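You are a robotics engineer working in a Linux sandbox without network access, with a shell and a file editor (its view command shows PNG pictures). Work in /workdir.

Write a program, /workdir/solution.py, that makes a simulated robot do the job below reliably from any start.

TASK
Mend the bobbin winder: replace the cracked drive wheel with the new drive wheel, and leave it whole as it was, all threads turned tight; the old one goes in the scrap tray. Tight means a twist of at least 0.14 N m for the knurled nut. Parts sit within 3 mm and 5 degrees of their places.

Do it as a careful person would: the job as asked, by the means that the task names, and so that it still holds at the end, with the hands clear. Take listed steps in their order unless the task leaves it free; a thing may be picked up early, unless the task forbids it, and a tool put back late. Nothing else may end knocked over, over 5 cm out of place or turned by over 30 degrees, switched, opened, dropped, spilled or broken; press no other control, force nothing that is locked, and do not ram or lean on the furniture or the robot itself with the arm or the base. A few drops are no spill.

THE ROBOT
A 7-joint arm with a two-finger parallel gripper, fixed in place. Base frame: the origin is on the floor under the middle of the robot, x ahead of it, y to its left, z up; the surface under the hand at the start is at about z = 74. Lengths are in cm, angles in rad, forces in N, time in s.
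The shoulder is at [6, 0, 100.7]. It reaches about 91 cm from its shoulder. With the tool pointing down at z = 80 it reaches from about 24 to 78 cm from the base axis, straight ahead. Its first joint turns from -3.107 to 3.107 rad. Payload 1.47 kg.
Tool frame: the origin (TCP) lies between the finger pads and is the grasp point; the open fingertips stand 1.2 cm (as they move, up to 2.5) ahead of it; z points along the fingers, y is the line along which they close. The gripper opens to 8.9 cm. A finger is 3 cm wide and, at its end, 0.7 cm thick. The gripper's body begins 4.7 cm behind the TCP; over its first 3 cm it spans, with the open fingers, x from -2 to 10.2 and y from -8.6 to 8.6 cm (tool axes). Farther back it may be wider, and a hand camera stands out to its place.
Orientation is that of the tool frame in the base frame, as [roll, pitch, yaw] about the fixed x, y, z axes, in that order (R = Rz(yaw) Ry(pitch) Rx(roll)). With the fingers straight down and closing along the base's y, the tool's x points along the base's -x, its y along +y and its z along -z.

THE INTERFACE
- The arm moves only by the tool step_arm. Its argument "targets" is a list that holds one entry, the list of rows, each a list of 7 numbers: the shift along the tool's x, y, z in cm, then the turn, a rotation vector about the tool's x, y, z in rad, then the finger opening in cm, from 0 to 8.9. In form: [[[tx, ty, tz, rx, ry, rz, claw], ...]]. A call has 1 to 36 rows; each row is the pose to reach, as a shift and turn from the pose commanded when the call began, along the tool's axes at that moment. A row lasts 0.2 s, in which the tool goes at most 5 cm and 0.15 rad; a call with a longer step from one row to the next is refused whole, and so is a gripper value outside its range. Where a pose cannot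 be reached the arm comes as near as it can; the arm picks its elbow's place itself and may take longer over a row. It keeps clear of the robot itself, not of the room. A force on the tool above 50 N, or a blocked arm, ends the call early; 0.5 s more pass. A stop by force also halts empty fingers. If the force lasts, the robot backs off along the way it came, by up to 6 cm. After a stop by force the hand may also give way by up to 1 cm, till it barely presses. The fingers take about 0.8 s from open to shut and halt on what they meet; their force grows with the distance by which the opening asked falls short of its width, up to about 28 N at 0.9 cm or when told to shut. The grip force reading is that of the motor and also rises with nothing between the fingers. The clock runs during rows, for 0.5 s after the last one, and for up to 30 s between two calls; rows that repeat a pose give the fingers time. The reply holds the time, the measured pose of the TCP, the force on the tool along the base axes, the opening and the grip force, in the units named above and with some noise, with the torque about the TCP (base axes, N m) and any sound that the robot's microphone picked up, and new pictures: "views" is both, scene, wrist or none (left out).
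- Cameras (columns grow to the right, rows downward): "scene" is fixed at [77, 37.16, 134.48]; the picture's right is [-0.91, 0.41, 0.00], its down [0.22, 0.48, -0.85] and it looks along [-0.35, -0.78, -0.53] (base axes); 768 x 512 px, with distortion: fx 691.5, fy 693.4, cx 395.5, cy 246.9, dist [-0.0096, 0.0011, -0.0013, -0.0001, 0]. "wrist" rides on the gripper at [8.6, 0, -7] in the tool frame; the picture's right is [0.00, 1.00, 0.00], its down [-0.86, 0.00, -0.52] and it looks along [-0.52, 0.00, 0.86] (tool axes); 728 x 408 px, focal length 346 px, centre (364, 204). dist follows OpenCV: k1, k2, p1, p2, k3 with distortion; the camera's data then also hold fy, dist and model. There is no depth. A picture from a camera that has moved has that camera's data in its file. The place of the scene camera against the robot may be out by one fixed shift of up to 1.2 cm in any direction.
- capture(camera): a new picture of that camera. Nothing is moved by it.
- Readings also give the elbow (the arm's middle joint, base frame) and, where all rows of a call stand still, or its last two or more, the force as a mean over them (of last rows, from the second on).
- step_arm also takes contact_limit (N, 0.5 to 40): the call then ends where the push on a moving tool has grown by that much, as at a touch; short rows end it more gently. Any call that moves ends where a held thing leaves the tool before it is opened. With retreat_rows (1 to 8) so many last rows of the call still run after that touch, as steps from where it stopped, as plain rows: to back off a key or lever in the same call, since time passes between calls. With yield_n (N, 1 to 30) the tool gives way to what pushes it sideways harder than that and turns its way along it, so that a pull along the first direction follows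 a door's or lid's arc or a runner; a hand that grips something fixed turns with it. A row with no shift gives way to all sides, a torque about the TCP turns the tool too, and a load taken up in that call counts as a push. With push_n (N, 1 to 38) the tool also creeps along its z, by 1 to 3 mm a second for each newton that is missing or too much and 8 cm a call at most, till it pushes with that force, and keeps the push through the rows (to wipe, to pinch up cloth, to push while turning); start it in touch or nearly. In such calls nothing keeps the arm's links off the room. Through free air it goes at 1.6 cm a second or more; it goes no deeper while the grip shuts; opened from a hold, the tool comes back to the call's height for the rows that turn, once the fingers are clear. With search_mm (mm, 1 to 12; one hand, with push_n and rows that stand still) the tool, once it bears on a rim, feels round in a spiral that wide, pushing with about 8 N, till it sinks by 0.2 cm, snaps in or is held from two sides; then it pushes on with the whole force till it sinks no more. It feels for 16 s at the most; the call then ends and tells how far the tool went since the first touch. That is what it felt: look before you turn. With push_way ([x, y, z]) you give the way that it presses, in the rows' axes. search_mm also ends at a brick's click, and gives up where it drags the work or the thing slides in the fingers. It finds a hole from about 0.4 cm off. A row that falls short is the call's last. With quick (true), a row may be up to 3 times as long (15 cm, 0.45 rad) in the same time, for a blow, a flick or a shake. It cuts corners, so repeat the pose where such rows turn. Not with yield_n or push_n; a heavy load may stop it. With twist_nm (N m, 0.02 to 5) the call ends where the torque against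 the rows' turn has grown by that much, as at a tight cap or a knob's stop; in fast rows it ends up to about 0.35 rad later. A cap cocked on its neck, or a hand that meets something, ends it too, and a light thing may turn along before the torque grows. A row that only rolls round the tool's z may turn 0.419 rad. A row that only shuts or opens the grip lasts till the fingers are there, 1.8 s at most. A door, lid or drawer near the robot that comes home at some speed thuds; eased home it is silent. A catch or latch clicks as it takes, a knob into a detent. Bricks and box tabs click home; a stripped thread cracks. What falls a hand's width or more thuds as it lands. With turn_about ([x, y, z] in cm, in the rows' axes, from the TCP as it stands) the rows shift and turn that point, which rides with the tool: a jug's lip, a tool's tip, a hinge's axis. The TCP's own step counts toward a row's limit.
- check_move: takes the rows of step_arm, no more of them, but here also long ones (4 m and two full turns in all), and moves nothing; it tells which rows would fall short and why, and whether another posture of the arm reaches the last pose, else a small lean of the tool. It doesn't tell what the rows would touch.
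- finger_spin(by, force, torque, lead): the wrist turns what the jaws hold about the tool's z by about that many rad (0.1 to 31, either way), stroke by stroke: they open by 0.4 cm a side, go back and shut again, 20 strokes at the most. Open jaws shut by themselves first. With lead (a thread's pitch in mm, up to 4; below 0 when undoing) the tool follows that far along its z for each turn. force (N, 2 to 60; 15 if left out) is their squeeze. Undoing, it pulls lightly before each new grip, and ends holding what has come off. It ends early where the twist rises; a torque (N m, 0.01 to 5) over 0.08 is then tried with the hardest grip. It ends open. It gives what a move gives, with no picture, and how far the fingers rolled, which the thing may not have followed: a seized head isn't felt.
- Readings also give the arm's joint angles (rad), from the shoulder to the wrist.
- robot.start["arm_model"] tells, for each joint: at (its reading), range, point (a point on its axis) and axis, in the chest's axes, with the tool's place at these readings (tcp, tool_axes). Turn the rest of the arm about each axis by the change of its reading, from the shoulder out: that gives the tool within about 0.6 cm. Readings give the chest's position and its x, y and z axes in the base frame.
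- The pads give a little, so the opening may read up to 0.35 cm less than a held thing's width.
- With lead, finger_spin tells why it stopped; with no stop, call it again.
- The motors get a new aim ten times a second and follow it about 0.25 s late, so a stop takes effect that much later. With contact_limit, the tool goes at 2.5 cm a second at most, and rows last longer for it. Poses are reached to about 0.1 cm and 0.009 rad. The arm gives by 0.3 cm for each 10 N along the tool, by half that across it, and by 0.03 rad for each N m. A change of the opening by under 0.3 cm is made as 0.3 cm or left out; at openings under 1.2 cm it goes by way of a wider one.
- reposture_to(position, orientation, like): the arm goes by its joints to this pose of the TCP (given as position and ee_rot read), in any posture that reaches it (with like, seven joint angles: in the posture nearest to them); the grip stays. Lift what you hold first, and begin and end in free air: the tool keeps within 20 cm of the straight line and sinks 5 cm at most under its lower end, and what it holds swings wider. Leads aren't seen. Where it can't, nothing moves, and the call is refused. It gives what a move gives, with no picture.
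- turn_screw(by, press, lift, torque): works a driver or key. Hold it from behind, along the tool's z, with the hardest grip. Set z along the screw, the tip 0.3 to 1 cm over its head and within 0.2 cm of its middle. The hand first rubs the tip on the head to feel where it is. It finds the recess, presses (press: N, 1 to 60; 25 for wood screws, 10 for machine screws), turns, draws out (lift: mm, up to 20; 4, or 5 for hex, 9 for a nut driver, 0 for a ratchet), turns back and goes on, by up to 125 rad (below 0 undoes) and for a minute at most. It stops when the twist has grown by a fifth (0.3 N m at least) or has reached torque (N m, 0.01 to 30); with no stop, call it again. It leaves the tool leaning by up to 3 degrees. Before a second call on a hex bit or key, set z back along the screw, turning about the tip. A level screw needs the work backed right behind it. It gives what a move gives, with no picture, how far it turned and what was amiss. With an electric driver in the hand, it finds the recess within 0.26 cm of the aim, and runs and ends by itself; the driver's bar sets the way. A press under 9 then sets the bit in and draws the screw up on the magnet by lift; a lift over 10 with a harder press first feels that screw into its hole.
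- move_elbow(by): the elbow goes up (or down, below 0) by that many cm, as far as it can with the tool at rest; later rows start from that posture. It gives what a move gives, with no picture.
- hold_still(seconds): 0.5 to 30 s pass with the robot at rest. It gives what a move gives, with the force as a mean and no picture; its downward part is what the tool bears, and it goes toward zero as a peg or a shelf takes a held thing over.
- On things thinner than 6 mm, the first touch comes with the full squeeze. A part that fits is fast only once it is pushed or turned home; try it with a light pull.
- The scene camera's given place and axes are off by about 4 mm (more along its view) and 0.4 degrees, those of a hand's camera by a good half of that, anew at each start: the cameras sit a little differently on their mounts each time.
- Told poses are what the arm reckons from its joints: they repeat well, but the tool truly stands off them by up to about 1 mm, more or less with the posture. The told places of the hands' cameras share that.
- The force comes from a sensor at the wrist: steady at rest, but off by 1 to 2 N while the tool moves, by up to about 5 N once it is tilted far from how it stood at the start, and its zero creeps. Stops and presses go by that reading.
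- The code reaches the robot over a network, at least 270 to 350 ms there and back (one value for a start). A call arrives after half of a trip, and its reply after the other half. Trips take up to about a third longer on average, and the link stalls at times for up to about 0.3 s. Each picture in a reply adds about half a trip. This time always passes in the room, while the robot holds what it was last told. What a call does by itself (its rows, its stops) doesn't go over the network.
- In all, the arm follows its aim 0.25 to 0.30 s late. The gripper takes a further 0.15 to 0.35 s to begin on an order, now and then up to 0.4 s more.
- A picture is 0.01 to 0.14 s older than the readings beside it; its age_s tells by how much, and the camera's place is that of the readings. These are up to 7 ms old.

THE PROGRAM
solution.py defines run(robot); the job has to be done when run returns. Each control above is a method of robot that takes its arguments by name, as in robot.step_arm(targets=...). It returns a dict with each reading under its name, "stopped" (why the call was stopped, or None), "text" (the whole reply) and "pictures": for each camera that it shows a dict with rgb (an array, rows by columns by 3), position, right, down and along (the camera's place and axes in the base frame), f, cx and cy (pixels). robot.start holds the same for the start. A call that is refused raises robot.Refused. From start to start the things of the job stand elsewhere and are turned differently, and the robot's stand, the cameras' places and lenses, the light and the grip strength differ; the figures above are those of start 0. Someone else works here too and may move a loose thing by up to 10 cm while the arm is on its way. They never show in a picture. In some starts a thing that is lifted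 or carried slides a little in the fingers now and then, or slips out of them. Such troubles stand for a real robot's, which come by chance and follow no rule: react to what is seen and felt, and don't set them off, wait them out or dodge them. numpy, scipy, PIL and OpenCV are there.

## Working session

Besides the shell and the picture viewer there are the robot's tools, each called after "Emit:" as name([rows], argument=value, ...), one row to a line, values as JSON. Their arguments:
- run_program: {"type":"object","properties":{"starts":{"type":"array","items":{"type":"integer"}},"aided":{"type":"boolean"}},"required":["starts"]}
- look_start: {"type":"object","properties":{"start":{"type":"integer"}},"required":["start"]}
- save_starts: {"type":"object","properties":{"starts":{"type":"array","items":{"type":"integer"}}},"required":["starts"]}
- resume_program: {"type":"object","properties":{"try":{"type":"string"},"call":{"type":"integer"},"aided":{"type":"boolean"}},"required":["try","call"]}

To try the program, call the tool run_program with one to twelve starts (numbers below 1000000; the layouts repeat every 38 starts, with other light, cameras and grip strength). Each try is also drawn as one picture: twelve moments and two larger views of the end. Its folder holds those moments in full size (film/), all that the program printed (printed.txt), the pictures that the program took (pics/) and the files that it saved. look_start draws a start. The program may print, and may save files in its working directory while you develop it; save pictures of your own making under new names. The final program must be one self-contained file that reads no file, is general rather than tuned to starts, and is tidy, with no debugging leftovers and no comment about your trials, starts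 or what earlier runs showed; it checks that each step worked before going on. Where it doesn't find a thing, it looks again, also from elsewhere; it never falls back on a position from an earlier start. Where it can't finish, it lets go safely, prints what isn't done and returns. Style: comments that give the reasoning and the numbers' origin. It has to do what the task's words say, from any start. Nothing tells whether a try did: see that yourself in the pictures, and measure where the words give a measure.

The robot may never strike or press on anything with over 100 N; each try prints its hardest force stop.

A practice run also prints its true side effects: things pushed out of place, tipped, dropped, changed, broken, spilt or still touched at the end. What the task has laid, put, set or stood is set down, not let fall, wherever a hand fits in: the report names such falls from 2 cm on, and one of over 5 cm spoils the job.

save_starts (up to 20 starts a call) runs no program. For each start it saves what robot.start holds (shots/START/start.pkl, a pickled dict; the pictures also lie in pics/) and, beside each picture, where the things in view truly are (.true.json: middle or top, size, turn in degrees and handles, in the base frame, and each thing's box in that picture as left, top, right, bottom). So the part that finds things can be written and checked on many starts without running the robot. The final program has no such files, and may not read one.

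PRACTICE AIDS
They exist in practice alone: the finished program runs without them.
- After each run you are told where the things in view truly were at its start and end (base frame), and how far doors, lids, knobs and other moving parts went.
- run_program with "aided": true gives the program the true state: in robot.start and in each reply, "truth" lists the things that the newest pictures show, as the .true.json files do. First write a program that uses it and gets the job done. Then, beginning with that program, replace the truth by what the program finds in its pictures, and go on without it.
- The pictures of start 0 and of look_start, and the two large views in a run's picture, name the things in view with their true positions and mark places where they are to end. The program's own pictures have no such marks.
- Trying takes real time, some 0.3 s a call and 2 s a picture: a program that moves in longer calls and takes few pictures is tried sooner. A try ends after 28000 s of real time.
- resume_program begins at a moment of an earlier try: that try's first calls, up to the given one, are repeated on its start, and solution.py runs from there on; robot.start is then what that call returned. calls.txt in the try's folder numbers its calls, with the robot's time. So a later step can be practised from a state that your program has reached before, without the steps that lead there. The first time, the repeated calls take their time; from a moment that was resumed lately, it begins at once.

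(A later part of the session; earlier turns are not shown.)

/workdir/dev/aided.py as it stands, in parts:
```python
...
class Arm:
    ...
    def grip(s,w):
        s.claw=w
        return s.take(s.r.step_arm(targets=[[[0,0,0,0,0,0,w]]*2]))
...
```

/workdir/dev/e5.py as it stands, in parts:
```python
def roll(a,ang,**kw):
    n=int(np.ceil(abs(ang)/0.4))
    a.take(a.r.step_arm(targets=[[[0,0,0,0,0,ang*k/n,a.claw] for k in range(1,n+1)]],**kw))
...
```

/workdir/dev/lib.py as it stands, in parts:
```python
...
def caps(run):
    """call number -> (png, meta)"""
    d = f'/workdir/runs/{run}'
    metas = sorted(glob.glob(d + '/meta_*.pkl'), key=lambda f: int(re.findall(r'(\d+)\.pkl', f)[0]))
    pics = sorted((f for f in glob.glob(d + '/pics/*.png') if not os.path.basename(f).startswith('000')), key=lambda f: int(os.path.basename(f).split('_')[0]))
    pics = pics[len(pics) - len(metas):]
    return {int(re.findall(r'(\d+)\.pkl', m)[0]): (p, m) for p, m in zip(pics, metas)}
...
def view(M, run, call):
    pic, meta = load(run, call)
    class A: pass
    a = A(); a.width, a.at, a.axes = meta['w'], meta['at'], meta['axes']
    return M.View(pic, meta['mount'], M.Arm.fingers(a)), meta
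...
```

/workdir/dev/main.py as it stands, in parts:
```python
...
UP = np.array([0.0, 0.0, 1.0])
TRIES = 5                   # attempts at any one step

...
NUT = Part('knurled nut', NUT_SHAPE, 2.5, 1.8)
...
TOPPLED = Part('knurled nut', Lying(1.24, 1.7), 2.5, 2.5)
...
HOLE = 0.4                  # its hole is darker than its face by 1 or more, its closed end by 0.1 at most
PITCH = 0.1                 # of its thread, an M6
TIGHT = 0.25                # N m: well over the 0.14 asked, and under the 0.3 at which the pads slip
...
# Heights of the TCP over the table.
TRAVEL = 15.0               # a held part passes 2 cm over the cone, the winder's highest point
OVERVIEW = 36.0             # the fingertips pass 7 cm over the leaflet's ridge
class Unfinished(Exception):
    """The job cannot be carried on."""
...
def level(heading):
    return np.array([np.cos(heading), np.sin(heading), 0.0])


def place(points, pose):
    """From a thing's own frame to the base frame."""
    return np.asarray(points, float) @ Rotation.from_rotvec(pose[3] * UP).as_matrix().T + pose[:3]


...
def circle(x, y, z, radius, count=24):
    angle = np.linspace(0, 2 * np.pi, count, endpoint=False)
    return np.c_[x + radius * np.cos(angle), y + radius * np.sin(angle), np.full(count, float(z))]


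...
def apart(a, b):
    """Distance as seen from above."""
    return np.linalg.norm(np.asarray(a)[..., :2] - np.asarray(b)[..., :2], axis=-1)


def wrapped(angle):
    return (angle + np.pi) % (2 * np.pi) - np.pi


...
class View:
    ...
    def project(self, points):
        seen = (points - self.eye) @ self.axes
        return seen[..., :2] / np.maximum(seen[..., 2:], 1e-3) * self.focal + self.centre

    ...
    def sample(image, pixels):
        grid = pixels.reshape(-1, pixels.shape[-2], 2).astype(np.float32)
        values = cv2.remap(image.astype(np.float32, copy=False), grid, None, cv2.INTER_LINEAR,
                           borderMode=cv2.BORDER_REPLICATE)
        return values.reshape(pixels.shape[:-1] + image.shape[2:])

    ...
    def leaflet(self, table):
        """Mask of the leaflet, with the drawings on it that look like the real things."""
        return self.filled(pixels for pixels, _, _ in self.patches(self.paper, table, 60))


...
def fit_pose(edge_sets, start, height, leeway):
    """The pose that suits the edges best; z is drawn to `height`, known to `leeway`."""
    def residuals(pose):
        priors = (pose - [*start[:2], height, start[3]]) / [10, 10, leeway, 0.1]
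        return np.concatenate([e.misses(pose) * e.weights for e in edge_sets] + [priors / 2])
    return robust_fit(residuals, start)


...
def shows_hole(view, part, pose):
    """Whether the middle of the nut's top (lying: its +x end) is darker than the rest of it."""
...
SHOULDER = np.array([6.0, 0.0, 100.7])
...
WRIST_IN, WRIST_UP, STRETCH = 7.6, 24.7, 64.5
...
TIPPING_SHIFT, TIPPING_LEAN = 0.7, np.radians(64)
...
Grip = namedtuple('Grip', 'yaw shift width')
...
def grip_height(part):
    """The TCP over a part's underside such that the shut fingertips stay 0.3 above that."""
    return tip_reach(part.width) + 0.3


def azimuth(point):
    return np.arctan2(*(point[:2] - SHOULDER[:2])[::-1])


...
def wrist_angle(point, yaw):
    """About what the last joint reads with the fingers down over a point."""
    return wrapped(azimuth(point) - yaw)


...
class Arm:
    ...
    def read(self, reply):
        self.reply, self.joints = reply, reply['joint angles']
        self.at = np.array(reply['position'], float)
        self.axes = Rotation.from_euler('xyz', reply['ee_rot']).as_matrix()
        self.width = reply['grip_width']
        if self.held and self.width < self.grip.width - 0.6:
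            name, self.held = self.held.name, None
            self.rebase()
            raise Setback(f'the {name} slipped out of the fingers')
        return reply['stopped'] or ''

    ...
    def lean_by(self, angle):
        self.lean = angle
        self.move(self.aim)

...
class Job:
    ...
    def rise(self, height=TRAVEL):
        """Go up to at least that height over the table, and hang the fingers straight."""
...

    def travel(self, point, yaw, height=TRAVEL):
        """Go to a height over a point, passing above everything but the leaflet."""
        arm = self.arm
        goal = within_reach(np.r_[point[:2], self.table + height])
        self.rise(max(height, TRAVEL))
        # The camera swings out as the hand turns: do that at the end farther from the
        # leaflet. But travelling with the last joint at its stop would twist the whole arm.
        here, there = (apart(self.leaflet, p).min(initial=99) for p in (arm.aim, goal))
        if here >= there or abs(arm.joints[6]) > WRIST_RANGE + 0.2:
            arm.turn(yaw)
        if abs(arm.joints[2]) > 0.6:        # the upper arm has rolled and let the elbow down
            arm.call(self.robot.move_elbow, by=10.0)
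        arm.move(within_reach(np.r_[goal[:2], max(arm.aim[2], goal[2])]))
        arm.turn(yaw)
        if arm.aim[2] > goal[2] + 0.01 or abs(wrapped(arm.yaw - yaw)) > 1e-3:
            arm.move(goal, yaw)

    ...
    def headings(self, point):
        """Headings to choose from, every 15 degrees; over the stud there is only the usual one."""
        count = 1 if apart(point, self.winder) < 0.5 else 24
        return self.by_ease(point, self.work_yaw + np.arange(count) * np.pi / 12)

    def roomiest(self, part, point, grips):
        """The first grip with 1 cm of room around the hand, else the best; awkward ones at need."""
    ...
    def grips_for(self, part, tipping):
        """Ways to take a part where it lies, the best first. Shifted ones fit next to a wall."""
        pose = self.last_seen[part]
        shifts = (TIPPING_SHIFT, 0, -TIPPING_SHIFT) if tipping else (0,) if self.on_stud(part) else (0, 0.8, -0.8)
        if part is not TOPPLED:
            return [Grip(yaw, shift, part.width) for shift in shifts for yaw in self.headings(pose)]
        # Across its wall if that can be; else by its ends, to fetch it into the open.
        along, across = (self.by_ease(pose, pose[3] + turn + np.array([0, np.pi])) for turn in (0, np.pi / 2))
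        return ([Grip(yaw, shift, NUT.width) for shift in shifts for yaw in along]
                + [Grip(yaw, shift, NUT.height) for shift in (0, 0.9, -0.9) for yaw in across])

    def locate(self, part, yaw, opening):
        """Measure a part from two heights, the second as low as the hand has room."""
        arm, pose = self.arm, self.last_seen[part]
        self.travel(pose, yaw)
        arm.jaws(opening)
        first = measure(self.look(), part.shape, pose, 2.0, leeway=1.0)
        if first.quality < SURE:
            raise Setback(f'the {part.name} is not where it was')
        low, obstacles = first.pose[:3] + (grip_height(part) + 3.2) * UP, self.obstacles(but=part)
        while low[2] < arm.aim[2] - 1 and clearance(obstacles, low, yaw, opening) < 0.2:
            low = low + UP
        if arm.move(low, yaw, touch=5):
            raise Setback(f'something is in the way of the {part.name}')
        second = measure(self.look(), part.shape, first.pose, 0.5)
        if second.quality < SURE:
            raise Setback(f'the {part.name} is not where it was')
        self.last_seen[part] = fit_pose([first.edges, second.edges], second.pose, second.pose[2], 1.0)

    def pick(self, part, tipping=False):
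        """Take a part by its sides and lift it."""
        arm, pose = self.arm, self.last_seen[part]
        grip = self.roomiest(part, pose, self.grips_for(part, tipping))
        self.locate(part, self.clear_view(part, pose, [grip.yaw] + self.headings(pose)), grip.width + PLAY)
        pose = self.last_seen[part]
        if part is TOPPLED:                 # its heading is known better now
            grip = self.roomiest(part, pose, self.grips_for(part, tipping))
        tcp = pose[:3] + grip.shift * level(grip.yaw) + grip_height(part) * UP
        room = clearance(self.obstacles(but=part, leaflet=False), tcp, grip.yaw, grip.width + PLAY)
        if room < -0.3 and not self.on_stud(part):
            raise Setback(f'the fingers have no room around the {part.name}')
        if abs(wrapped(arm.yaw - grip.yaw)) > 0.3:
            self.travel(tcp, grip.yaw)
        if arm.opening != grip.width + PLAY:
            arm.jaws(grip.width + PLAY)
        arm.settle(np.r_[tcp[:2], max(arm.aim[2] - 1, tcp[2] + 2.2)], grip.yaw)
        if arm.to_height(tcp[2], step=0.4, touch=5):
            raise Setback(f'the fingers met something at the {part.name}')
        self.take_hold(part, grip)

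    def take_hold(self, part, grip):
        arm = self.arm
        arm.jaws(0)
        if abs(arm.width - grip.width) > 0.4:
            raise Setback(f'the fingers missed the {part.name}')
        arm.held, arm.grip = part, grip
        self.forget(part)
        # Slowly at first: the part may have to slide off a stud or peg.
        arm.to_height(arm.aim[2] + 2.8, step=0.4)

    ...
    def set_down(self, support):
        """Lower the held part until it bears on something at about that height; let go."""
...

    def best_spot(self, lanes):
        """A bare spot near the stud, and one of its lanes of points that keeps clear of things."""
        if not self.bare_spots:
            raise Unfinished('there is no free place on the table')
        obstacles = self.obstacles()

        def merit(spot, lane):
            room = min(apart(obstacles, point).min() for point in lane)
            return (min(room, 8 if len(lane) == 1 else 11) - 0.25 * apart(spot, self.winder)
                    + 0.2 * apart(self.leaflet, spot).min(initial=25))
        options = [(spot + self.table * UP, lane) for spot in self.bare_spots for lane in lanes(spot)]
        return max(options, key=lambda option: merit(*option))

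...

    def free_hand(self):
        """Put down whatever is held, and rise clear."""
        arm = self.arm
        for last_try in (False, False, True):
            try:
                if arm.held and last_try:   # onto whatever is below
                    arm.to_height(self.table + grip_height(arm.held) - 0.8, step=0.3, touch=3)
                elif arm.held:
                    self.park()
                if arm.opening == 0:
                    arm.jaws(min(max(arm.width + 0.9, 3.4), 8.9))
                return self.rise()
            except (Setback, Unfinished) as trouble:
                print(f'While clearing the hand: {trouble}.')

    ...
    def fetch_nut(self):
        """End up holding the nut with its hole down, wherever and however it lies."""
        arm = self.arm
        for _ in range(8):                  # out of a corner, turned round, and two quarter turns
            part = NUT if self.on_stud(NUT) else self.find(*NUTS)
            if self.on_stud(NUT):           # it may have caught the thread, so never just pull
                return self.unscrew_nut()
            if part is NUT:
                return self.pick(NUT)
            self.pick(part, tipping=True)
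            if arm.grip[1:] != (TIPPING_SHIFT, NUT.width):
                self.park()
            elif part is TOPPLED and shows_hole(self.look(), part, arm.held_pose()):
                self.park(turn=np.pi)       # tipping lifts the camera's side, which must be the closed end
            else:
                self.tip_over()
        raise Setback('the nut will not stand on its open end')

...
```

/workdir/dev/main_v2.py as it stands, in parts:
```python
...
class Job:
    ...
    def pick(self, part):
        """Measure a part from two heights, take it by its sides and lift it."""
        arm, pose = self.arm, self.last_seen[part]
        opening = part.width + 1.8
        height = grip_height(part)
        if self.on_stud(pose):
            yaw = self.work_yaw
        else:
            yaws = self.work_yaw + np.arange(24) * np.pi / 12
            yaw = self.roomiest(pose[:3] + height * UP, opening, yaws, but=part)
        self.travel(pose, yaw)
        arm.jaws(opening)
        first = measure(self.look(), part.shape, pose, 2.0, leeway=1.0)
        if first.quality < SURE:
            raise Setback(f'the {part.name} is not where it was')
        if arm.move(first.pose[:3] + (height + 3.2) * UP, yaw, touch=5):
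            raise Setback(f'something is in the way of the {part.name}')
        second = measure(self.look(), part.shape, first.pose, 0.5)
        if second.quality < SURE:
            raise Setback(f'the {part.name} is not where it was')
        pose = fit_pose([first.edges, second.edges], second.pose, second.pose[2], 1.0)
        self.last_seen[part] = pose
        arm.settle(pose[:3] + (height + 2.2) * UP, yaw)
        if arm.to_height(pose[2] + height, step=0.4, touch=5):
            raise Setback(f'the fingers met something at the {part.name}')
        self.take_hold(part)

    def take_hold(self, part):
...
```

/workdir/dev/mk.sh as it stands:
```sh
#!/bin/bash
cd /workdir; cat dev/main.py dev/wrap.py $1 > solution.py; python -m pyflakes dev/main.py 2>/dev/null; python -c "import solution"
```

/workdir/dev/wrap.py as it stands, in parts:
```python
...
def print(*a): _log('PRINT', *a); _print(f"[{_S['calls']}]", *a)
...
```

View /tmp/up.png

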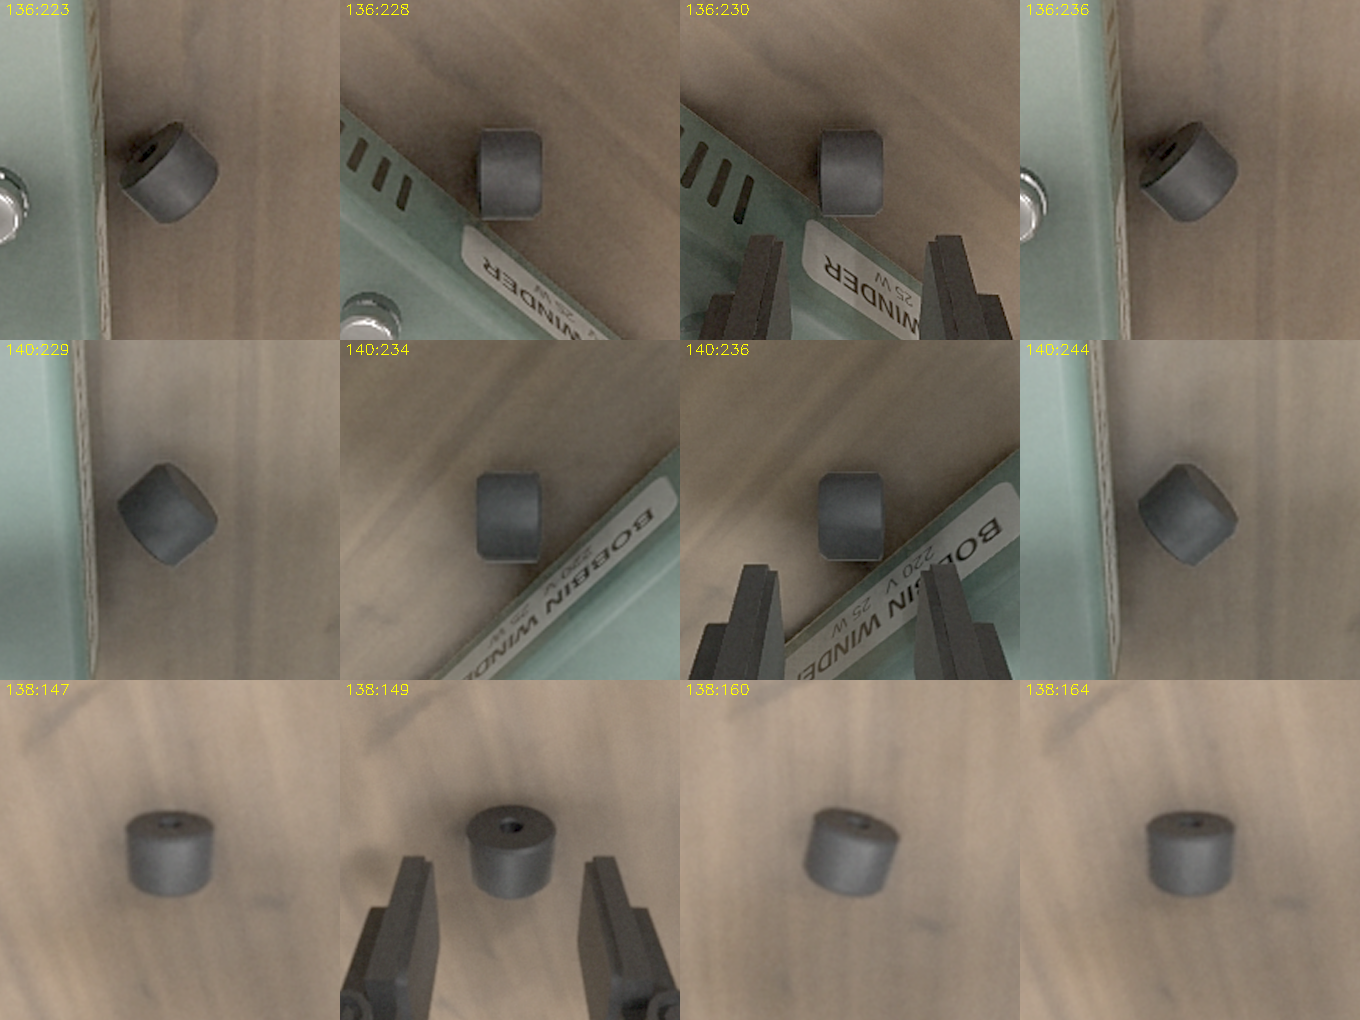

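```bash
cd /workdir && cp dev/main.py dev/main_v4.py && python - <<'E'
s=open('dev/main.py').read()
def rep(a,b,n=1):
    global s
    assert s.count(a)==n,(a,s.count(a))
    s=s.replace(a,b)
def between(a,b): return s[s.index(a):s.index(b)]
rep("TRIES = 5                   # attempts","TRIES = 10                  # attempts")
rep("""PITCH = 0.1 ""","""DIAGONAL = 3.1              # its greatest width, lying down
PITCH = 0.1 """)
rep("""TRAVEL = 15.0  ""","""LOW = 7.0                   # a held part passes over the tray and the new wheel's stand
TRAVEL = 15.0  """)
rep("if self.held and self.width < self.grip.width - 0.6:","if self.held and self.width < 0.9:  # thinner than any part, whichever way it is held")
rep("""    def travel(self, point, yaw, height=TRAVEL):
""",'''    def safe_height(self, point):
        """How high the hand must be, however it is turned, to pass the things on its way to a point."""
        obstacles = self.obstacles()
        gap = apart(obstacles[:, None], np.linspace(self.arm.aim, point[:3], 30)).min(axis=1)
        # Undersides of the fingers with a part, of their links and of the body, less 1.5 to spare.
        underside = np.select([gap < 5, gap < 8, gap < 15], [-4.2, 0.0, 2.7], np.inf)
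        return min((obstacles[:, 2] - underside).max() - self.table, TRAVEL)

    def travel(self, point, yaw, height=TRAVEL):
''')
rep("self.rise(max(height, TRAVEL))","self.rise(max(height, self.safe_height(point)))")
rep(between("        # Across its wall if that can be;","    def locate("),'''        # Across its wall if that can be, with the camera at its closed end. Else any way
        # that fits, to fetch it into the open: it turns into line as the fingers shut.
        return ([Grip(pose[3] + turn, shift, NUT.width) for turn in (0, np.pi) for shift in shifts]
                + [Grip(yaw, shift, DIAGONAL) for shift in (0, 0.9, -0.9) for yaw in self.headings(pose)])

''')
rep("""        self.last_seen[part] = fit_pose([first.edges, second.edges], second.pose, second.pose[2], 1.0)
""","""        pose = fit_pose([first.edges, second.edges], second.pose, second.pose[2], 1.0)
        pose[2] = max(pose[2], self.table)
        if part is TOPPLED:                 # from down here, the end on the camera's side shows
            pose[3] += np.pi * (np.cos(pose[3] - yaw) < 0)
            pose[3] += np.pi * shows_hole(self.view, part, pose)
        self.last_seen[part] = pose
""")
rep("""        if part is TOPPLED:                 # its heading is known better now
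""","""        if part is TOPPLED:                 # its heading now points to its closed end
""")
rep("""        if abs(arm.width - grip.width) > 0.4:
""","""        narrowest = NUT.height if grip.width == DIAGONAL else grip.width
        if not narrowest - 0.4 < arm.width < grip.width + 0.4:
""")
rep(between("    def best_spot(","    def free_hand("),'''    def best_spot(self, yaws_at, length):
        """A bare spot nearby and a heading there, with a clear lane of that length behind the hand."""
        arm, obstacles = self.arm, self.obstacles()

        def merit(spot, yaw):
            lane = np.linspace(spot, spot - length * level(yaw), 5)
            room = min(apart(obstacles[:, None], lane).min(), 11 if length else 8)
            turn = abs(wrist_angle(spot, yaw) - wrist_angle(arm.aim, arm.yaw))
            # In cm of room: what is carried and turned least is safest, and so is what stays
            # near the winder, away from the table's edge, and off the leaflet.
            return (room - 0.1 * apart(spot, arm.aim) - turn - 0.15 * apart(spot, self.winder)
                    + 0.2 * apart(self.leaflet, spot).min(initial=25))
        options = [(spot + self.table * UP, yaw) for spot in self.bare_spots for yaw in yaws_at(spot)
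                   if apart(spot - length * level(yaw), SHOULDER) < STRETCH - 2]
        if not options:
            raise Unfinished('there is no free place on the table')
        return max(options, key=lambda option: merit(*option))

    def park(self, heading=None):
        """Put the held part on a free patch of table, with the hand at about that heading."""
        arm = self.arm
        heading = arm.yaw if heading is None else heading
        spot, _ = self.best_spot(lambda spot: [heading], 0)
        yaws = sorted(self.headings(spot), key=lambda yaw: abs(wrapped(yaw - heading)))
        grips = [arm.grip._replace(yaw=yaw) for yaw in yaws]
        self.travel(spot, self.roomiest(arm.held, spot, grips).yaw, LOW)
        self.set_down(self.table)

    def tip_over(self):
        """Set the held nut down leaning so far that it falls on by a quarter turn in all."""
        # The hand leans across the arm's plane, where the elbow stays high. It then lies
        # low over a lane that runs 25 cm back from the spot, with the wrist at its end.
        turns = np.array([-1.95, -1.55, -1.15, 1.15, 1.55, 1.95])
        self.travel(*self.best_spot(lambda spot: azimuth(spot) + turns, 25), LOW)
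        self.arm.lean_by(TIPPING_LEAN)
        self.set_down(self.table)

''')
rep("self.park(turn=np.pi)       # tipping lifts the camera's side, which must be the closed end","""# Tipping lifts the camera's side, which has to be the closed end.
                self.park(self.work_yaw + np.pi)""")
open('dev/main.py','w').write(s)
E
grep -n "by_ease" dev/main.py
cat > dev/t10.py <<'E'
# hole check in the low view (open fingers) against the one in the hand
import sys; sys.path.insert(0,'dev'); import lib, main as M, numpy as np, glob, os, re
def dark(view,pose):
    def light(radius):
        ring = M.circle(0, 0, M.NUT.height / 2, radius)
        return view.sample(view.colour, view.project(M.place(np.roll(ring, 1, axis=1) + 1.25 * M.UP, pose)))[:, 2]
    return np.median(light(0.75)) - light(0.15).min()
for d in sorted(glob.glob('runs/01[78]*')+glob.glob('runs/02[01]*')):
    run=os.path.basename(d); L=open(d+'/log.txt').read().split('\n'); C=lib.caps(run); line=''
    for i,l in enumerate(L):
        if 'locate toppled' in l:
            ms=[x for x in L[i+1:i+5] if 'measure shape' in x]
            if len(ms)<2: continue
            yaw=float(l.split()[4]); P=[np.array(re.search(r'\[(.*)\]',x)[1].split(),float) for x in ms[:2]]; c=int(ms[1].split()[0])
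            if float(ms[1].split('q')[-1])<0.6: continue
            pose=(P[0]+P[1])/2; pose[2]=max(pose[2],74.05); pose[3]+=np.pi*(np.cos(pose[3]-yaw)<0)
            v,m=lib.view(M,run,c); line+=f' {c}:{dark(v,pose):.2f}({abs(np.degrees(M.wrapped(pose[3]-yaw))):.0f})'
            n=[k for k in C if k>c][:1]
            if n:
                v,m=lib.view(M,run,n[0])
                if abs(m['w']-2.5)<0.3:
                    y=np.arctan2(m['axes'][1,0],m['axes'][0,0]); line+=f"->{dark(v,np.r_[m['at']-0.7*M.level(y)-M.grip_height(M.TOPPLED)*M.UP,y]):.2f}"
    if line: print(run,line)
E
python dev/t10.py
```

```text
788:    def by_ease(self, point, yaws):
798:        return self.by_ease(point, self.work_yaw + np.arange(count) * np.pi / 12)
017_start109  176:0.78(1)->0.98 206:0.03(0)->0.08
017_start114  96:0.02(1)->0.03
017_start117  92:1.39(0)->1.39 115:0.02(1)->0.10 202:1.25(0)->1.24 225:0.05(1)->0.09
018_start119  98:0.07(0)->-0.05
018_start120  97:0.06(0)->-0.02 179:-0.16(90) 201:0.04(2)->0.03
018_start121  92:1.40(1)->1.38 173:-0.28(89) 195:1.15(1)->1.52 218:0.02(1)->0.13
018_start122  93:1.37(2)->1.27 118:0.10(1)->0.07
018_start124  92:1.37(1)->1.29 115:0.05(0)->0.08
018_start125  98:-0.00(0)->0.02
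020_start101  78:0.09(1)->0.07
020_start110  123:1.27(0)->1.45 147:0.03(1)->0.03 195:1.29(1)->1.46 221:0.08(1)->0.05
020_start132  157:0.92(1)->1.28 180:0.04(2)->0.04 260:1.24(1)->1.35 283:0.07(0)->0.08
020_start133  177:1.30(1)->1.09 202:0.06(0)->0.09
020_start134  151:0.94(1)->0.87 174:0.22(1)->0.07
020_start135  155:1.22(0)->1.58 178:0.03(0)->0.03 257:1.20(1)->1.60 305:1.27(1)->1.70 332:1.24(1)->1.41 357:0.01(1)->0.02
020_start136  147:0.54(2)->0.94 173:0.02(0)->0.08 230:0.04(90) 243:0.01(89)
020_start138  149:0.81(1) 166:0.89(0)->1.37 190:-0.01(1) 223:0.02(2)->-0.02 276:0.36(1)->0.54 300:0.06(1)->0.03
020_start139  154:1.39(1)->1.38 177:0.01(1)->-0.06
020_start140  236:-0.26(89) 251:-0.20(90) 264:-0.22(90) 277:-0.22(89)
021_start136  482:0.04(88)
021_start138  475:0.06(2)->-0.01
021_start141  109:0.04(2) 131:0.02(1)->0.02 182:0.00(2)->-0.02 380:0.89(2)->1.01 404:0.01(1)->0.01 457:1.45(1) 477:1.48(1)->1.35 500:0.01(1)->-0.00
```

```bash
cd /workdir && wc -l dev/main.py && sed -n 1,420p dev/main.py
```

```text
1270 dev/main.py
"""Mend the bobbin winder: swap its cracked drive wheel for the new one.

The nut is spun off and set aside, the cracked wheel is laid in the scrap
tray, the new wheel is slid onto the stud and the nut is spun back on, tight.
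Every part is looked for just before it is needed and every step is checked by
sight or touch, so a part that was moved or has slipped is simply fetched anew.

Lengths are in cm and angles in rad. A pose is (x, y, z, heading) in the base
frame. Sizes and colours of the things were measured in wrist pictures.
"""
from collections import namedtuple
from contextlib import suppress

import cv2
import numpy as np
from scipy.optimize import least_squares
from scipy.spatial.transform import Rotation

UP = np.array([0.0, 0.0, 1.0])
TRIES = 10                  # attempts at any one step

# ------------------------------------------------------------------ the things

NEAR, WHOLE, FAR = 1, 0, -1


class Standing(namedtuple('Standing', 'rims solids')):
    """Level circles that show as edges, and upright cylinders that may hide them.

    A rim is (x, z, radius, side), a solid (x, bottom, top, radius). Of a
    cylinder's outline the camera sees the near half of the lower rim and the
    far half of the upper one; the rims lie a chamfer off the faces.
    """

    def outline(self, eye):
        """Points and tangents of the edges that are seen from `eye`."""
        points, tangents = [], []
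        for x, z, radius, side in self.rims:
            rim = circle(x, 0, z, radius, int(24 + 24 * radius))
            outward = (rim - [x, 0, z]) / radius
            keep = side * np.sum(outward * (eye - rim), axis=1) >= 0
            for solid_x, bottom, top, solid_radius in self.solids:
                if top > z + 0.3 and not (solid_x == x and bottom < z):
                    climb = (np.linspace(max(bottom, z), top, 6) - z) / (eye[2] - z)
                    sight_lines = rim[:, None] + climb[:, None] * (eye - rim)[:, None]
                    keep &= apart(sight_lines, [solid_x, 0]).min(axis=1) > solid_radius + 0.1
            points.append(rim[keep])
            tangents.append(np.cross(UP, outward[keep]))
        return np.vstack(points), np.vstack(tangents)


class Lying(namedtuple('Lying', 'radius length')):
    """A cylinder on its side, along x."""

    def outline(self, eye):
        """Half of each rim (the far half, if that end's face is in sight) and the two flanks."""
        axis, middle = level(0), self.radius * UP
        outward = np.roll(circle(0, 0, 0, 1, 54), 1, axis=1)
        facing = outward @ (eye - middle) > self.radius
        points, tangents = [], []
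        for end in (-1, 1):
            arc = outward[facing != (end * eye[0] > self.length / 2)]
            points.append(middle + end * self.length / 2 * axis + self.radius * arc)
            tangents.append(np.cross(axis, arc))
        run = np.linspace(-0.4, 0.4, 11)[:, None] * self.length * axis
        for flank in outward[facing != np.roll(facing, 1)]:
            points.append(middle + self.radius * flank + run)
            tangents.append(np.broadcast_to(axis, run.shape))
        return np.vstack(points), np.vstack(tangents)


def stack(*layers):
    """One standing shape from (shape, height) pairs."""
    return Standing(tuple((x, z + h, r, side) for s, h in layers for x, z, r, side in s.rims),
                    tuple((x, lo + h, hi + h, r) for s, h in layers for x, lo, hi, r in s.solids))


# Loose parts have their origin in the middle of the underside.
WHEEL_SHAPE = Standing(((0, 1.4, 1.51, WHOLE), (0, 1.18, 2.18, FAR), (0, 0.18, 2.18, NEAR)),
                       ((0, 0, 1.4, 2.2),))
NUT_SHAPE = Standing(((0, 1.82, 1.12, NEAR), (0, 1.69, 1.19, FAR), (0, 0.08, 1.27, NEAR)),
                     ((0, 0, 1.8, 1.27),))
UPENDED_SHAPE = Standing(((0, 1.8, 1.26, WHOLE), (0, 1.8, 0.33, WHOLE), (0, 0.2, 1.23, NEAR)),
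                         NUT_SHAPE.solids)

Part = namedtuple('Part', 'name shape width height')
NUT = Part('knurled nut', NUT_SHAPE, 2.5, 1.8)
UPENDED = Part('knurled nut', UPENDED_SHAPE, 2.5, 1.8)
TOPPLED = Part('knurled nut', Lying(1.24, 1.7), 2.5, 2.5)
OLD = Part('cracked drive wheel', WHEEL_SHAPE, 4.4, 1.4)
NEW = Part('new drive wheel', WHEEL_SHAPE, 4.4, 1.4)
NUTS = (NUT, UPENDED, TOPPLED)      # the one cap nut: hole down, hole up or on its side
HOLE = 0.4                  # its hole is darker than its face by 1 or more, its closed end by 0.1 at most
DIAGONAL = 3.1              # its greatest width, lying down
PITCH = 0.1                 # of its thread, an M6
TIGHT = 0.25                # N m: well over the 0.14 asked, and under the 0.3 at which the pads slip

# The winder's origin is where its stud leaves the collar that the wheel sits
# on; its x runs through the bobbin spindle, which the wheel drives.
SEAT = 6.2                  # the collar's top over the table
STUD = 2.3                  # the stud's top over the collar
CASE_SIZE, CASE_MIDDLE, CASE_TOP = (20.0, 11.0), 5.0, 5.0
SPINDLE = Standing(((3.37, 1.1, 1.1, WHOLE),), ((3.37, -1.0, 1.1, 1.1), (3.37, 1.1, STUD, 0.32)))
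COLLAR = Standing(((0, 0, 0.9, WHOLE),), ((0, 0, STUD, 0.32),))
BARE = stack((SPINDLE, 0), (COLLAR, 0))
WITH_WHEEL = stack((SPINDLE, 0), (WHEEL_SHAPE, 0))
COMPLETE = stack((WITH_WHEEL, 0), (NUT_SHAPE, OLD.height))
# What stands on the case (x, y, top over the collar, radius).
POSTS = {'stud': (0, 0, STUD, 0.9), 'spindle': (3.37, 0, STUD, 1.1),
         'button': (7.0, -3.0, 0.5, 1.0), 'cone': (11.6, 1.2, 3.8, 1.3)}

TRAY_SIZE, TRAY_RIM, TRAY_FLOOR = (13.0, 10.0), 3.0, 0.4
BLOCK_RADIUS, BLOCK_TOP, PEG_SEAT = 4.2, 1.0, 2.1   # the new wheel's stand

# Heights of the TCP over the table.
LOW = 7.0                   # a held part passes over the tray and the new wheel's stand
TRAVEL = 15.0               # a held part passes 2 cm over the cone, the winder's highest point
OVERVIEW = 36.0             # the fingertips pass 7 cm over the leaflet's ridge


class Unfinished(Exception):
    """The job cannot be carried on."""


class Setback(Exception):
    """An attempt has failed, but the step may be tried again."""


class Balked(Setback):
    """The arm did not get where it was sent."""


def level(heading):
    return np.array([np.cos(heading), np.sin(heading), 0.0])


def place(points, pose):
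    """From a thing's own frame to the base frame."""
    return np.asarray(points, float) @ Rotation.from_rotvec(pose[3] * UP).as_matrix().T + pose[:3]


def unplace(points, pose):
    return (np.asarray(points, float) - pose[:3]) @ Rotation.from_rotvec(pose[3] * UP).as_matrix()


def circle(x, y, z, radius, count=24):
    angle = np.linspace(0, 2 * np.pi, count, endpoint=False)
    return np.c_[x + radius * np.cos(angle), y + radius * np.sin(angle), np.full(count, float(z))]


def rectangle(x, size, z):
    run, ends = np.linspace(-0.5, 0.5, 41), np.full(41, 0.5)
    xy = np.vstack([np.c_[run, ends], np.c_[run, -ends], np.c_[ends, run], np.c_[-ends, run]])
    return np.c_[xy * size + [x, 0], np.full(len(xy), float(z))]


def apart(a, b):
    """Distance as seen from above."""
    return np.linalg.norm(np.asarray(a)[..., :2] - np.asarray(b)[..., :2], axis=-1)


def wrapped(angle):
    return (angle + np.pi) % (2 * np.pi) - np.pi


# ---------------------------------------------------------------------- seeing

class View:
    """A picture with its camera, and its colours relative to the table's wood."""

    def __init__(self, picture, mount=np.zeros(6), fingers=()):
        left, _, right = np.linalg.svd(np.array([picture[k] for k in ('right', 'down', 'along')]).T)
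        self.told = np.array(picture['position'], float), left @ right
        self.focal, self.centre = picture['f'], np.array([picture['cx'], picture['cy']])
        self.remount(mount)
        rgb = picture['rgb'].astype(np.float32)
        self.size = np.array(rgb.shape[1::-1])
        self.fingers = self.filled(cv2.convexHull(self.project(f).astype(np.int32)) for f in fingers)
        # The square root evens out the grain between dark and bright places.
        self.tone = cv2.GaussianBlur(np.sqrt(rgb + 4), (0, 0), 0.8)
        # Log ratios do not change with brightness, and taking off the wood's
        # own (the prevailing warm colour) cancels the cast of lamp and camera.
        r, g, b = np.moveaxis(np.log(cv2.GaussianBlur(rgb, (0, 0), 1.2) + 3), 2, 0)
        colour = np.dstack([r - g, b - g, g])
        warm = (r - b > 0.25) & (r - g < 0.4) & (g > 3.6)
        self.colour = colour - np.median(colour[warm] if warm.any() else colour[0], axis=0)
        red, blue, light = np.moveaxis(self.colour, 2, 0)
        # Typical (red, blue, light): winder (-0.33, 0.14, 0.3), tray (0.4, 0.17, -0.1),
        # paper (-0.16, 0.14, 0.9), nut (-0.18, 0.2, -0.5). Below -1 colours get vague.
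        self.wood = (abs(red) < 0.1) & (abs(blue) < 0.1) & (light > -1)
        self.teal = (red < -0.26) & (light > -0.9)
        shaded_wall = (red > 0.5) & (blue > -0.1)
        self.crimson = (red > 0.2) & (blue > 0.05) & (light > -1) | shaded_wall
        self.paper = (red > -0.26) & (red < -0.08) & (blue > 0.05) & (light > 0.45)
        black = (red > -0.3) & (red < 0.1) & (light < -1.3)
        self.charcoal = (red > -0.27) & (red < -0.08) & (blue > 0.08) & (light < 0.1) | black

    def remount(self, mount):
        """Correct the told camera by a shift and a turn along its own axes."""
        eye, axes = self.told
        self.eye = eye + axes @ mount[:3]
        self.axes = axes @ Rotation.from_rotvec(mount[3:]).as_matrix()

    def project(self, points):
        seen = (points - self.eye) @ self.axes
        return seen[..., :2] / np.maximum(seen[..., 2:], 1e-3) * self.focal + self.centre

    def on_plane(self, pixels, z):
        rays = np.insert((pixels - self.centre) / self.focal, 2, 1.0, axis=-1) @ self.axes.T
        return self.eye + rays * (z - self.eye[2]) / np.minimum(rays[..., 2:], -1e-3)

    def shows(self, pixels, margin=3):
        inside = ((pixels >= margin) & (pixels < self.size - 1 - margin)).all(axis=-1)
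        return inside & (self.sample(self.fingers, pixels) == 0)

    @staticmethod
    def sample(image, pixels):
        grid = pixels.reshape(-1, pixels.shape[-2], 2).astype(np.float32)
        values = cv2.remap(image.astype(np.float32, copy=False), grid, None, cv2.INTER_LINEAR,
                           borderMode=cv2.BORDER_REPLICATE)
        return values.reshape(pixels.shape[:-1] + image.shape[2:])

    def contrast(self, pixels, normals):
        """Change of colour across the given pixels, along the given directions."""
        step = self.sample(self.tone, pixels + normals) - self.sample(self.tone, pixels - normals)
        return np.linalg.norm(step, axis=-1)

    def colour_at(self, points):
        return np.median(self.sample(self.colour, self.project(points)), axis=0)

    def patches(self, mask, z, least):
        """Convex outlines of the mask's patches of over `least` cm2 on the plane z."""
        clean = cv2.morphologyEx(mask.astype(np.uint8), cv2.MORPH_OPEN, np.ones((3, 3), np.uint8))
        for contour in cv2.findContours(clean, cv2.RETR_EXTERNAL, cv2.CHAIN_APPROX_SIMPLE)[0]:
            pixels = cv2.convexHull(contour)[:, 0]
            if cv2.contourArea(contour) > 200:
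                points = self.on_plane(pixels, z)
                area = cv2.contourArea(points[:, :2].astype(np.float32))
                if area > least:
                    yield pixels, points, area

    def filled(self, outlines):
        mask = np.zeros(self.size[::-1], np.uint8)
        for pixels in outlines:
            cv2.fillConvexPoly(mask, pixels, 1)
        return mask

    def leaflet(self, table):
        """Mask of the leaflet, with the drawings on it that look like the real things."""
        return self.filled(pixels for pixels, _, _ in self.patches(self.paper, table, 60))


def box_around(points):
    """Pose (x along the long side) and size of the tightest rectangle."""
    (x, y), size, degrees = cv2.minAreaRect(points[:, :2].astype(np.float32))
    heading = np.radians(degrees) + (np.pi / 2 if size[1] > size[0] else 0)
    return np.array([x, y, points[0, 2], heading]), np.array([max(size), min(size)])


def case_in(view, table):
    """The winder's case: the teal patch with wood around it (drawings have paper)."""
    best, best_score = None, 0
    for pixels, points, area in view.patches(view.teal, table + CASE_TOP, 40):
        inside = view.filled([pixels])
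        around = cv2.dilate(inside, np.ones((21, 21), np.uint8)) > inside
        on_wood = view.wood[around].mean() if around.any() else 0
        score = on_wood * min(area, np.prod(CASE_SIZE))
        if on_wood > 0.25 and area < 3 * np.prod(CASE_SIZE) and score > best_score:
            best, best_score = box_around(points)[0], score
    return best


def tray_in(view, table):
    """The tray's pose and whether all of it is in view, or (None, False)."""
    found = [patch for patch in view.patches(view.crimson, table + TRAY_RIM, 30)
             if patch[2] < 2 * np.prod(TRAY_SIZE)]
    if not found:
        return None, False
    pose, size = box_around(max(found, key=lambda patch: patch[2])[1])
    return pose - np.r_[TRAY_RIM * UP, 0], bool(np.all(abs(size - TRAY_SIZE) < 1.2))


def visible_rims(view, shape, pose):
    """Points of the shape's edges that the camera sees, their pixels and normals."""
    points, tangents = shape.outline(unplace(view.eye, pose))
    pixels = view.project(place(points, pose))
    along = view.project(place(points + 0.01 * tangents, pose)) - pixels
    normals = np.c_[-along[:, 1], along[:, 0]]
    return points, pixels, normals / (np.linalg.norm(normals, axis=1, keepdims=True) + 1e-9)


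class Edges:
    """The strongest edges within `reach` pixels of where a shape's rims should be."""

    def __init__(self, view, shape, pose, reach):
        points, pixels, normals = visible_rims(view, shape, pose)
        steps = np.arange(-reach, reach + 0.01, 0.25)
        profile = view.contrast(pixels[:, None] + steps[:, None] * normals[:, None], normals[:, None])
        peak, strength = profile.argmax(axis=1), profile.max(axis=1)
        crest = np.clip(profile - 0.7 * strength[:, None], 1e-9, None)
        offset = crest @ steps / crest.sum(axis=1)
        # The grain alone makes a contrast of up to about 0.5.
        shown = view.shows(pixels)
        good = shown & (strength > 0.5) & (peak > 0) & (peak < len(steps) - 1)
        # What the fingers hide is not held against a fit, up to a quarter of the rims.
        self.view, self.count = view, max(shown.sum(), 0.75 * len(points))
        self.points, self.normals = points[good], normals[good]
        self.pixels = (pixels + offset[:, None] * normals)[good]
        self.weights = np.minimum(strength[good] / 2, 1)

    def misses(self, pose):
        return np.sum((self.view.project(place(self.points, pose)) - self.pixels) * self.normals, axis=1)

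    def agreement(self, pose):
        """The share of the rims that has an edge within a pixel."""
        return np.sum(abs(self.misses(pose)) < 1) / self.count


def robust_fit(residuals, start):
    """Least squares in which whatever is more than half a pixel off counts less."""
    return least_squares(residuals, start, loss='soft_l1', f_scale=0.5, max_nfev=30).x


def fit_pose(edge_sets, start, height, leeway):
    """The pose that suits the edges best; z is drawn to `height`, known to `leeway`."""
    def residuals(pose):
        priors = (pose - [*start[:2], height, start[3]]) / [10, 10, leeway, 0.1]
        return np.concatenate([e.misses(pose) * e.weights for e in edge_sets] + [priors / 2])
    return robust_fit(residuals, start)


def fit_mount(edge_sets, start):
    """Pose of a shape and error of the camera's mount, from views at several turns of the hand.

    The mount's error turns with the hand while the shape stays, which tells
    the two apart, except in height: that of `start` has to be right. The error
    is known to be about 0.25 cm and 0.3 degrees.
    """
    prior, spread = np.r_[start, np.zeros(6)], [10, 10, 0.01, 0.1] + [0.25] * 3 + [0.005] * 3

    def residuals(guess):
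        for edges in edge_sets:
            edges.view.remount(guess[4:])
        misses = [e.misses(guess[:4]) * e.weights for e in edge_sets]
        return np.concatenate(misses + [(guess - prior) / spread / 2])
    result = robust_fit(residuals, prior)
    residuals(result)
    return result[:4], result[4:]


Sighting = namedtuple('Sighting', 'pose quality edges')
SURE = 0.6                  # true fits agree on 0.7 to 1 of their rims, chance ones on under 0.5


def best_of(sightings):
    return max(sightings, key=lambda seen: seen.quality, default=None)


def peaks(grid, score, window, least=-np.inf):
    """The grid's points that score highest within a window around them, the best first."""
    top = (score == cv2.dilate(score, np.ones((window, window), np.uint8))) & (score > least)
    return grid[top][np.argsort(-score[top])]


def measure(view, shape, guess, reach, leeway=0.3, ways=np.eye(3)[:2]):
    """Fit a shape that lies within `reach` of the guess along two ways (level, unless given)."""
    points, _, normals = visible_rims(view, shape, guess)
    pixel = np.linalg.norm(view.eye - guess[:3]) / view.focal
    step = max(pixel, 0.05)
    run = np.arange(-reach, reach + step, step)
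    shifts = np.dstack(np.meshgrid(run, run)) @ ways
    pixels = view.project(place(points, guess) + shifts[:, :, None])
    # The root keeps a few strong edges from outvoting a complete outline.
    fits = (np.sqrt(view.contrast(pixels, normals)) * view.shows(pixels)).mean(axis=-1)
    # Edges in the background can still make a false peak, so several are followed up.
    found = []
    for shift in peaks(shifts, fits, 5)[:4]:
        start = pose = guess + np.r_[shift, 0]
        for slack in (0.14, 0.1, 0.07):     # cm; well under the gap between two rims
            edges = Edges(view, shape, pose, max(1.5, round(slack / pixel)))
            pose = fit_pose([edges], pose, start[2], leeway)
        found.append(Sighting(pose, edges.agreement(pose), edges))
        if found[-1].quality > 0.9:
            break
    return best_of(found)


def shows_hole(view, part, pose):
    """Whether the middle of the nut's top (lying: its +x end) is darker than the rest of it."""
    def light(radius):
        ring = circle(0, 0, NUT.height / 2, radius)
        points = (np.roll(ring, 1, axis=1) if part is TOPPLED else ring) + part.height / 2 * UP
        return view.sample(view.colour, view.project(place(points, pose)))[:, 2]
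    return np.median(light(0.75)) - light(0.15).min() > HOLE


def has_colours_of(part, view, pose):
    """The nut is dark and grey; wheels have a pale hub in an orange (new) or brown tyre."""
    if part in NUTS:
        grey = view.sample(view.charcoal, view.project(circle(*pose[:2], pose[2] + 1.6, 0.7))).mean() > 0.6
        return grey and (part is TOPPLED or shows_hole(view, part, pose) == (part is UPENDED))
    x, y, top = pose[:3] + part.height * UP
    _, hub_blue, hub_light = view.colour_at(circle(x, y, top, 0.85))
    tyre_red, tyre_blue, tyre_light = view.colour_at(circle(x, y, top, 1.85))
    return hub_blue + hub_light > tyre_blue + tyre_light + 0.25 and (tyre_red > 0.12) == (part is NEW)


def candidates(view, part, z, table):
    """Places on the plane z with a spot like the part, the likeliest first."""
    cell, height = 0.2, 1.4                 # a wheel's top, and well inside the nut however it lies
    run = np.arange(-40, 40, cell)
    middle = view.on_plane(view.centre, z + height)
    grid = middle + np.dstack([*np.meshgrid(run, run), np.zeros((len(run), len(run)))])
    pixels = view.project(grid)
    radius = np.hypot(*np.mgrid[-15:16, -15:16]) * cell
    if part in NUTS:
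        image, inner, outer = view.charcoal, radius < 1.2, (radius > 1.9) & (radius < 2.7)
    else:                                   # in blue light both tyres are dark, the hubs bright
        image, inner, outer = view.colour[..., 1:].sum(axis=2), radius < 1.3, (radius > 1.6) & (radius < 2.1)
    score = cv2.filter2D(view.sample(image, pixels), -1, inner / inner.sum() - outer / outer.sum())
```

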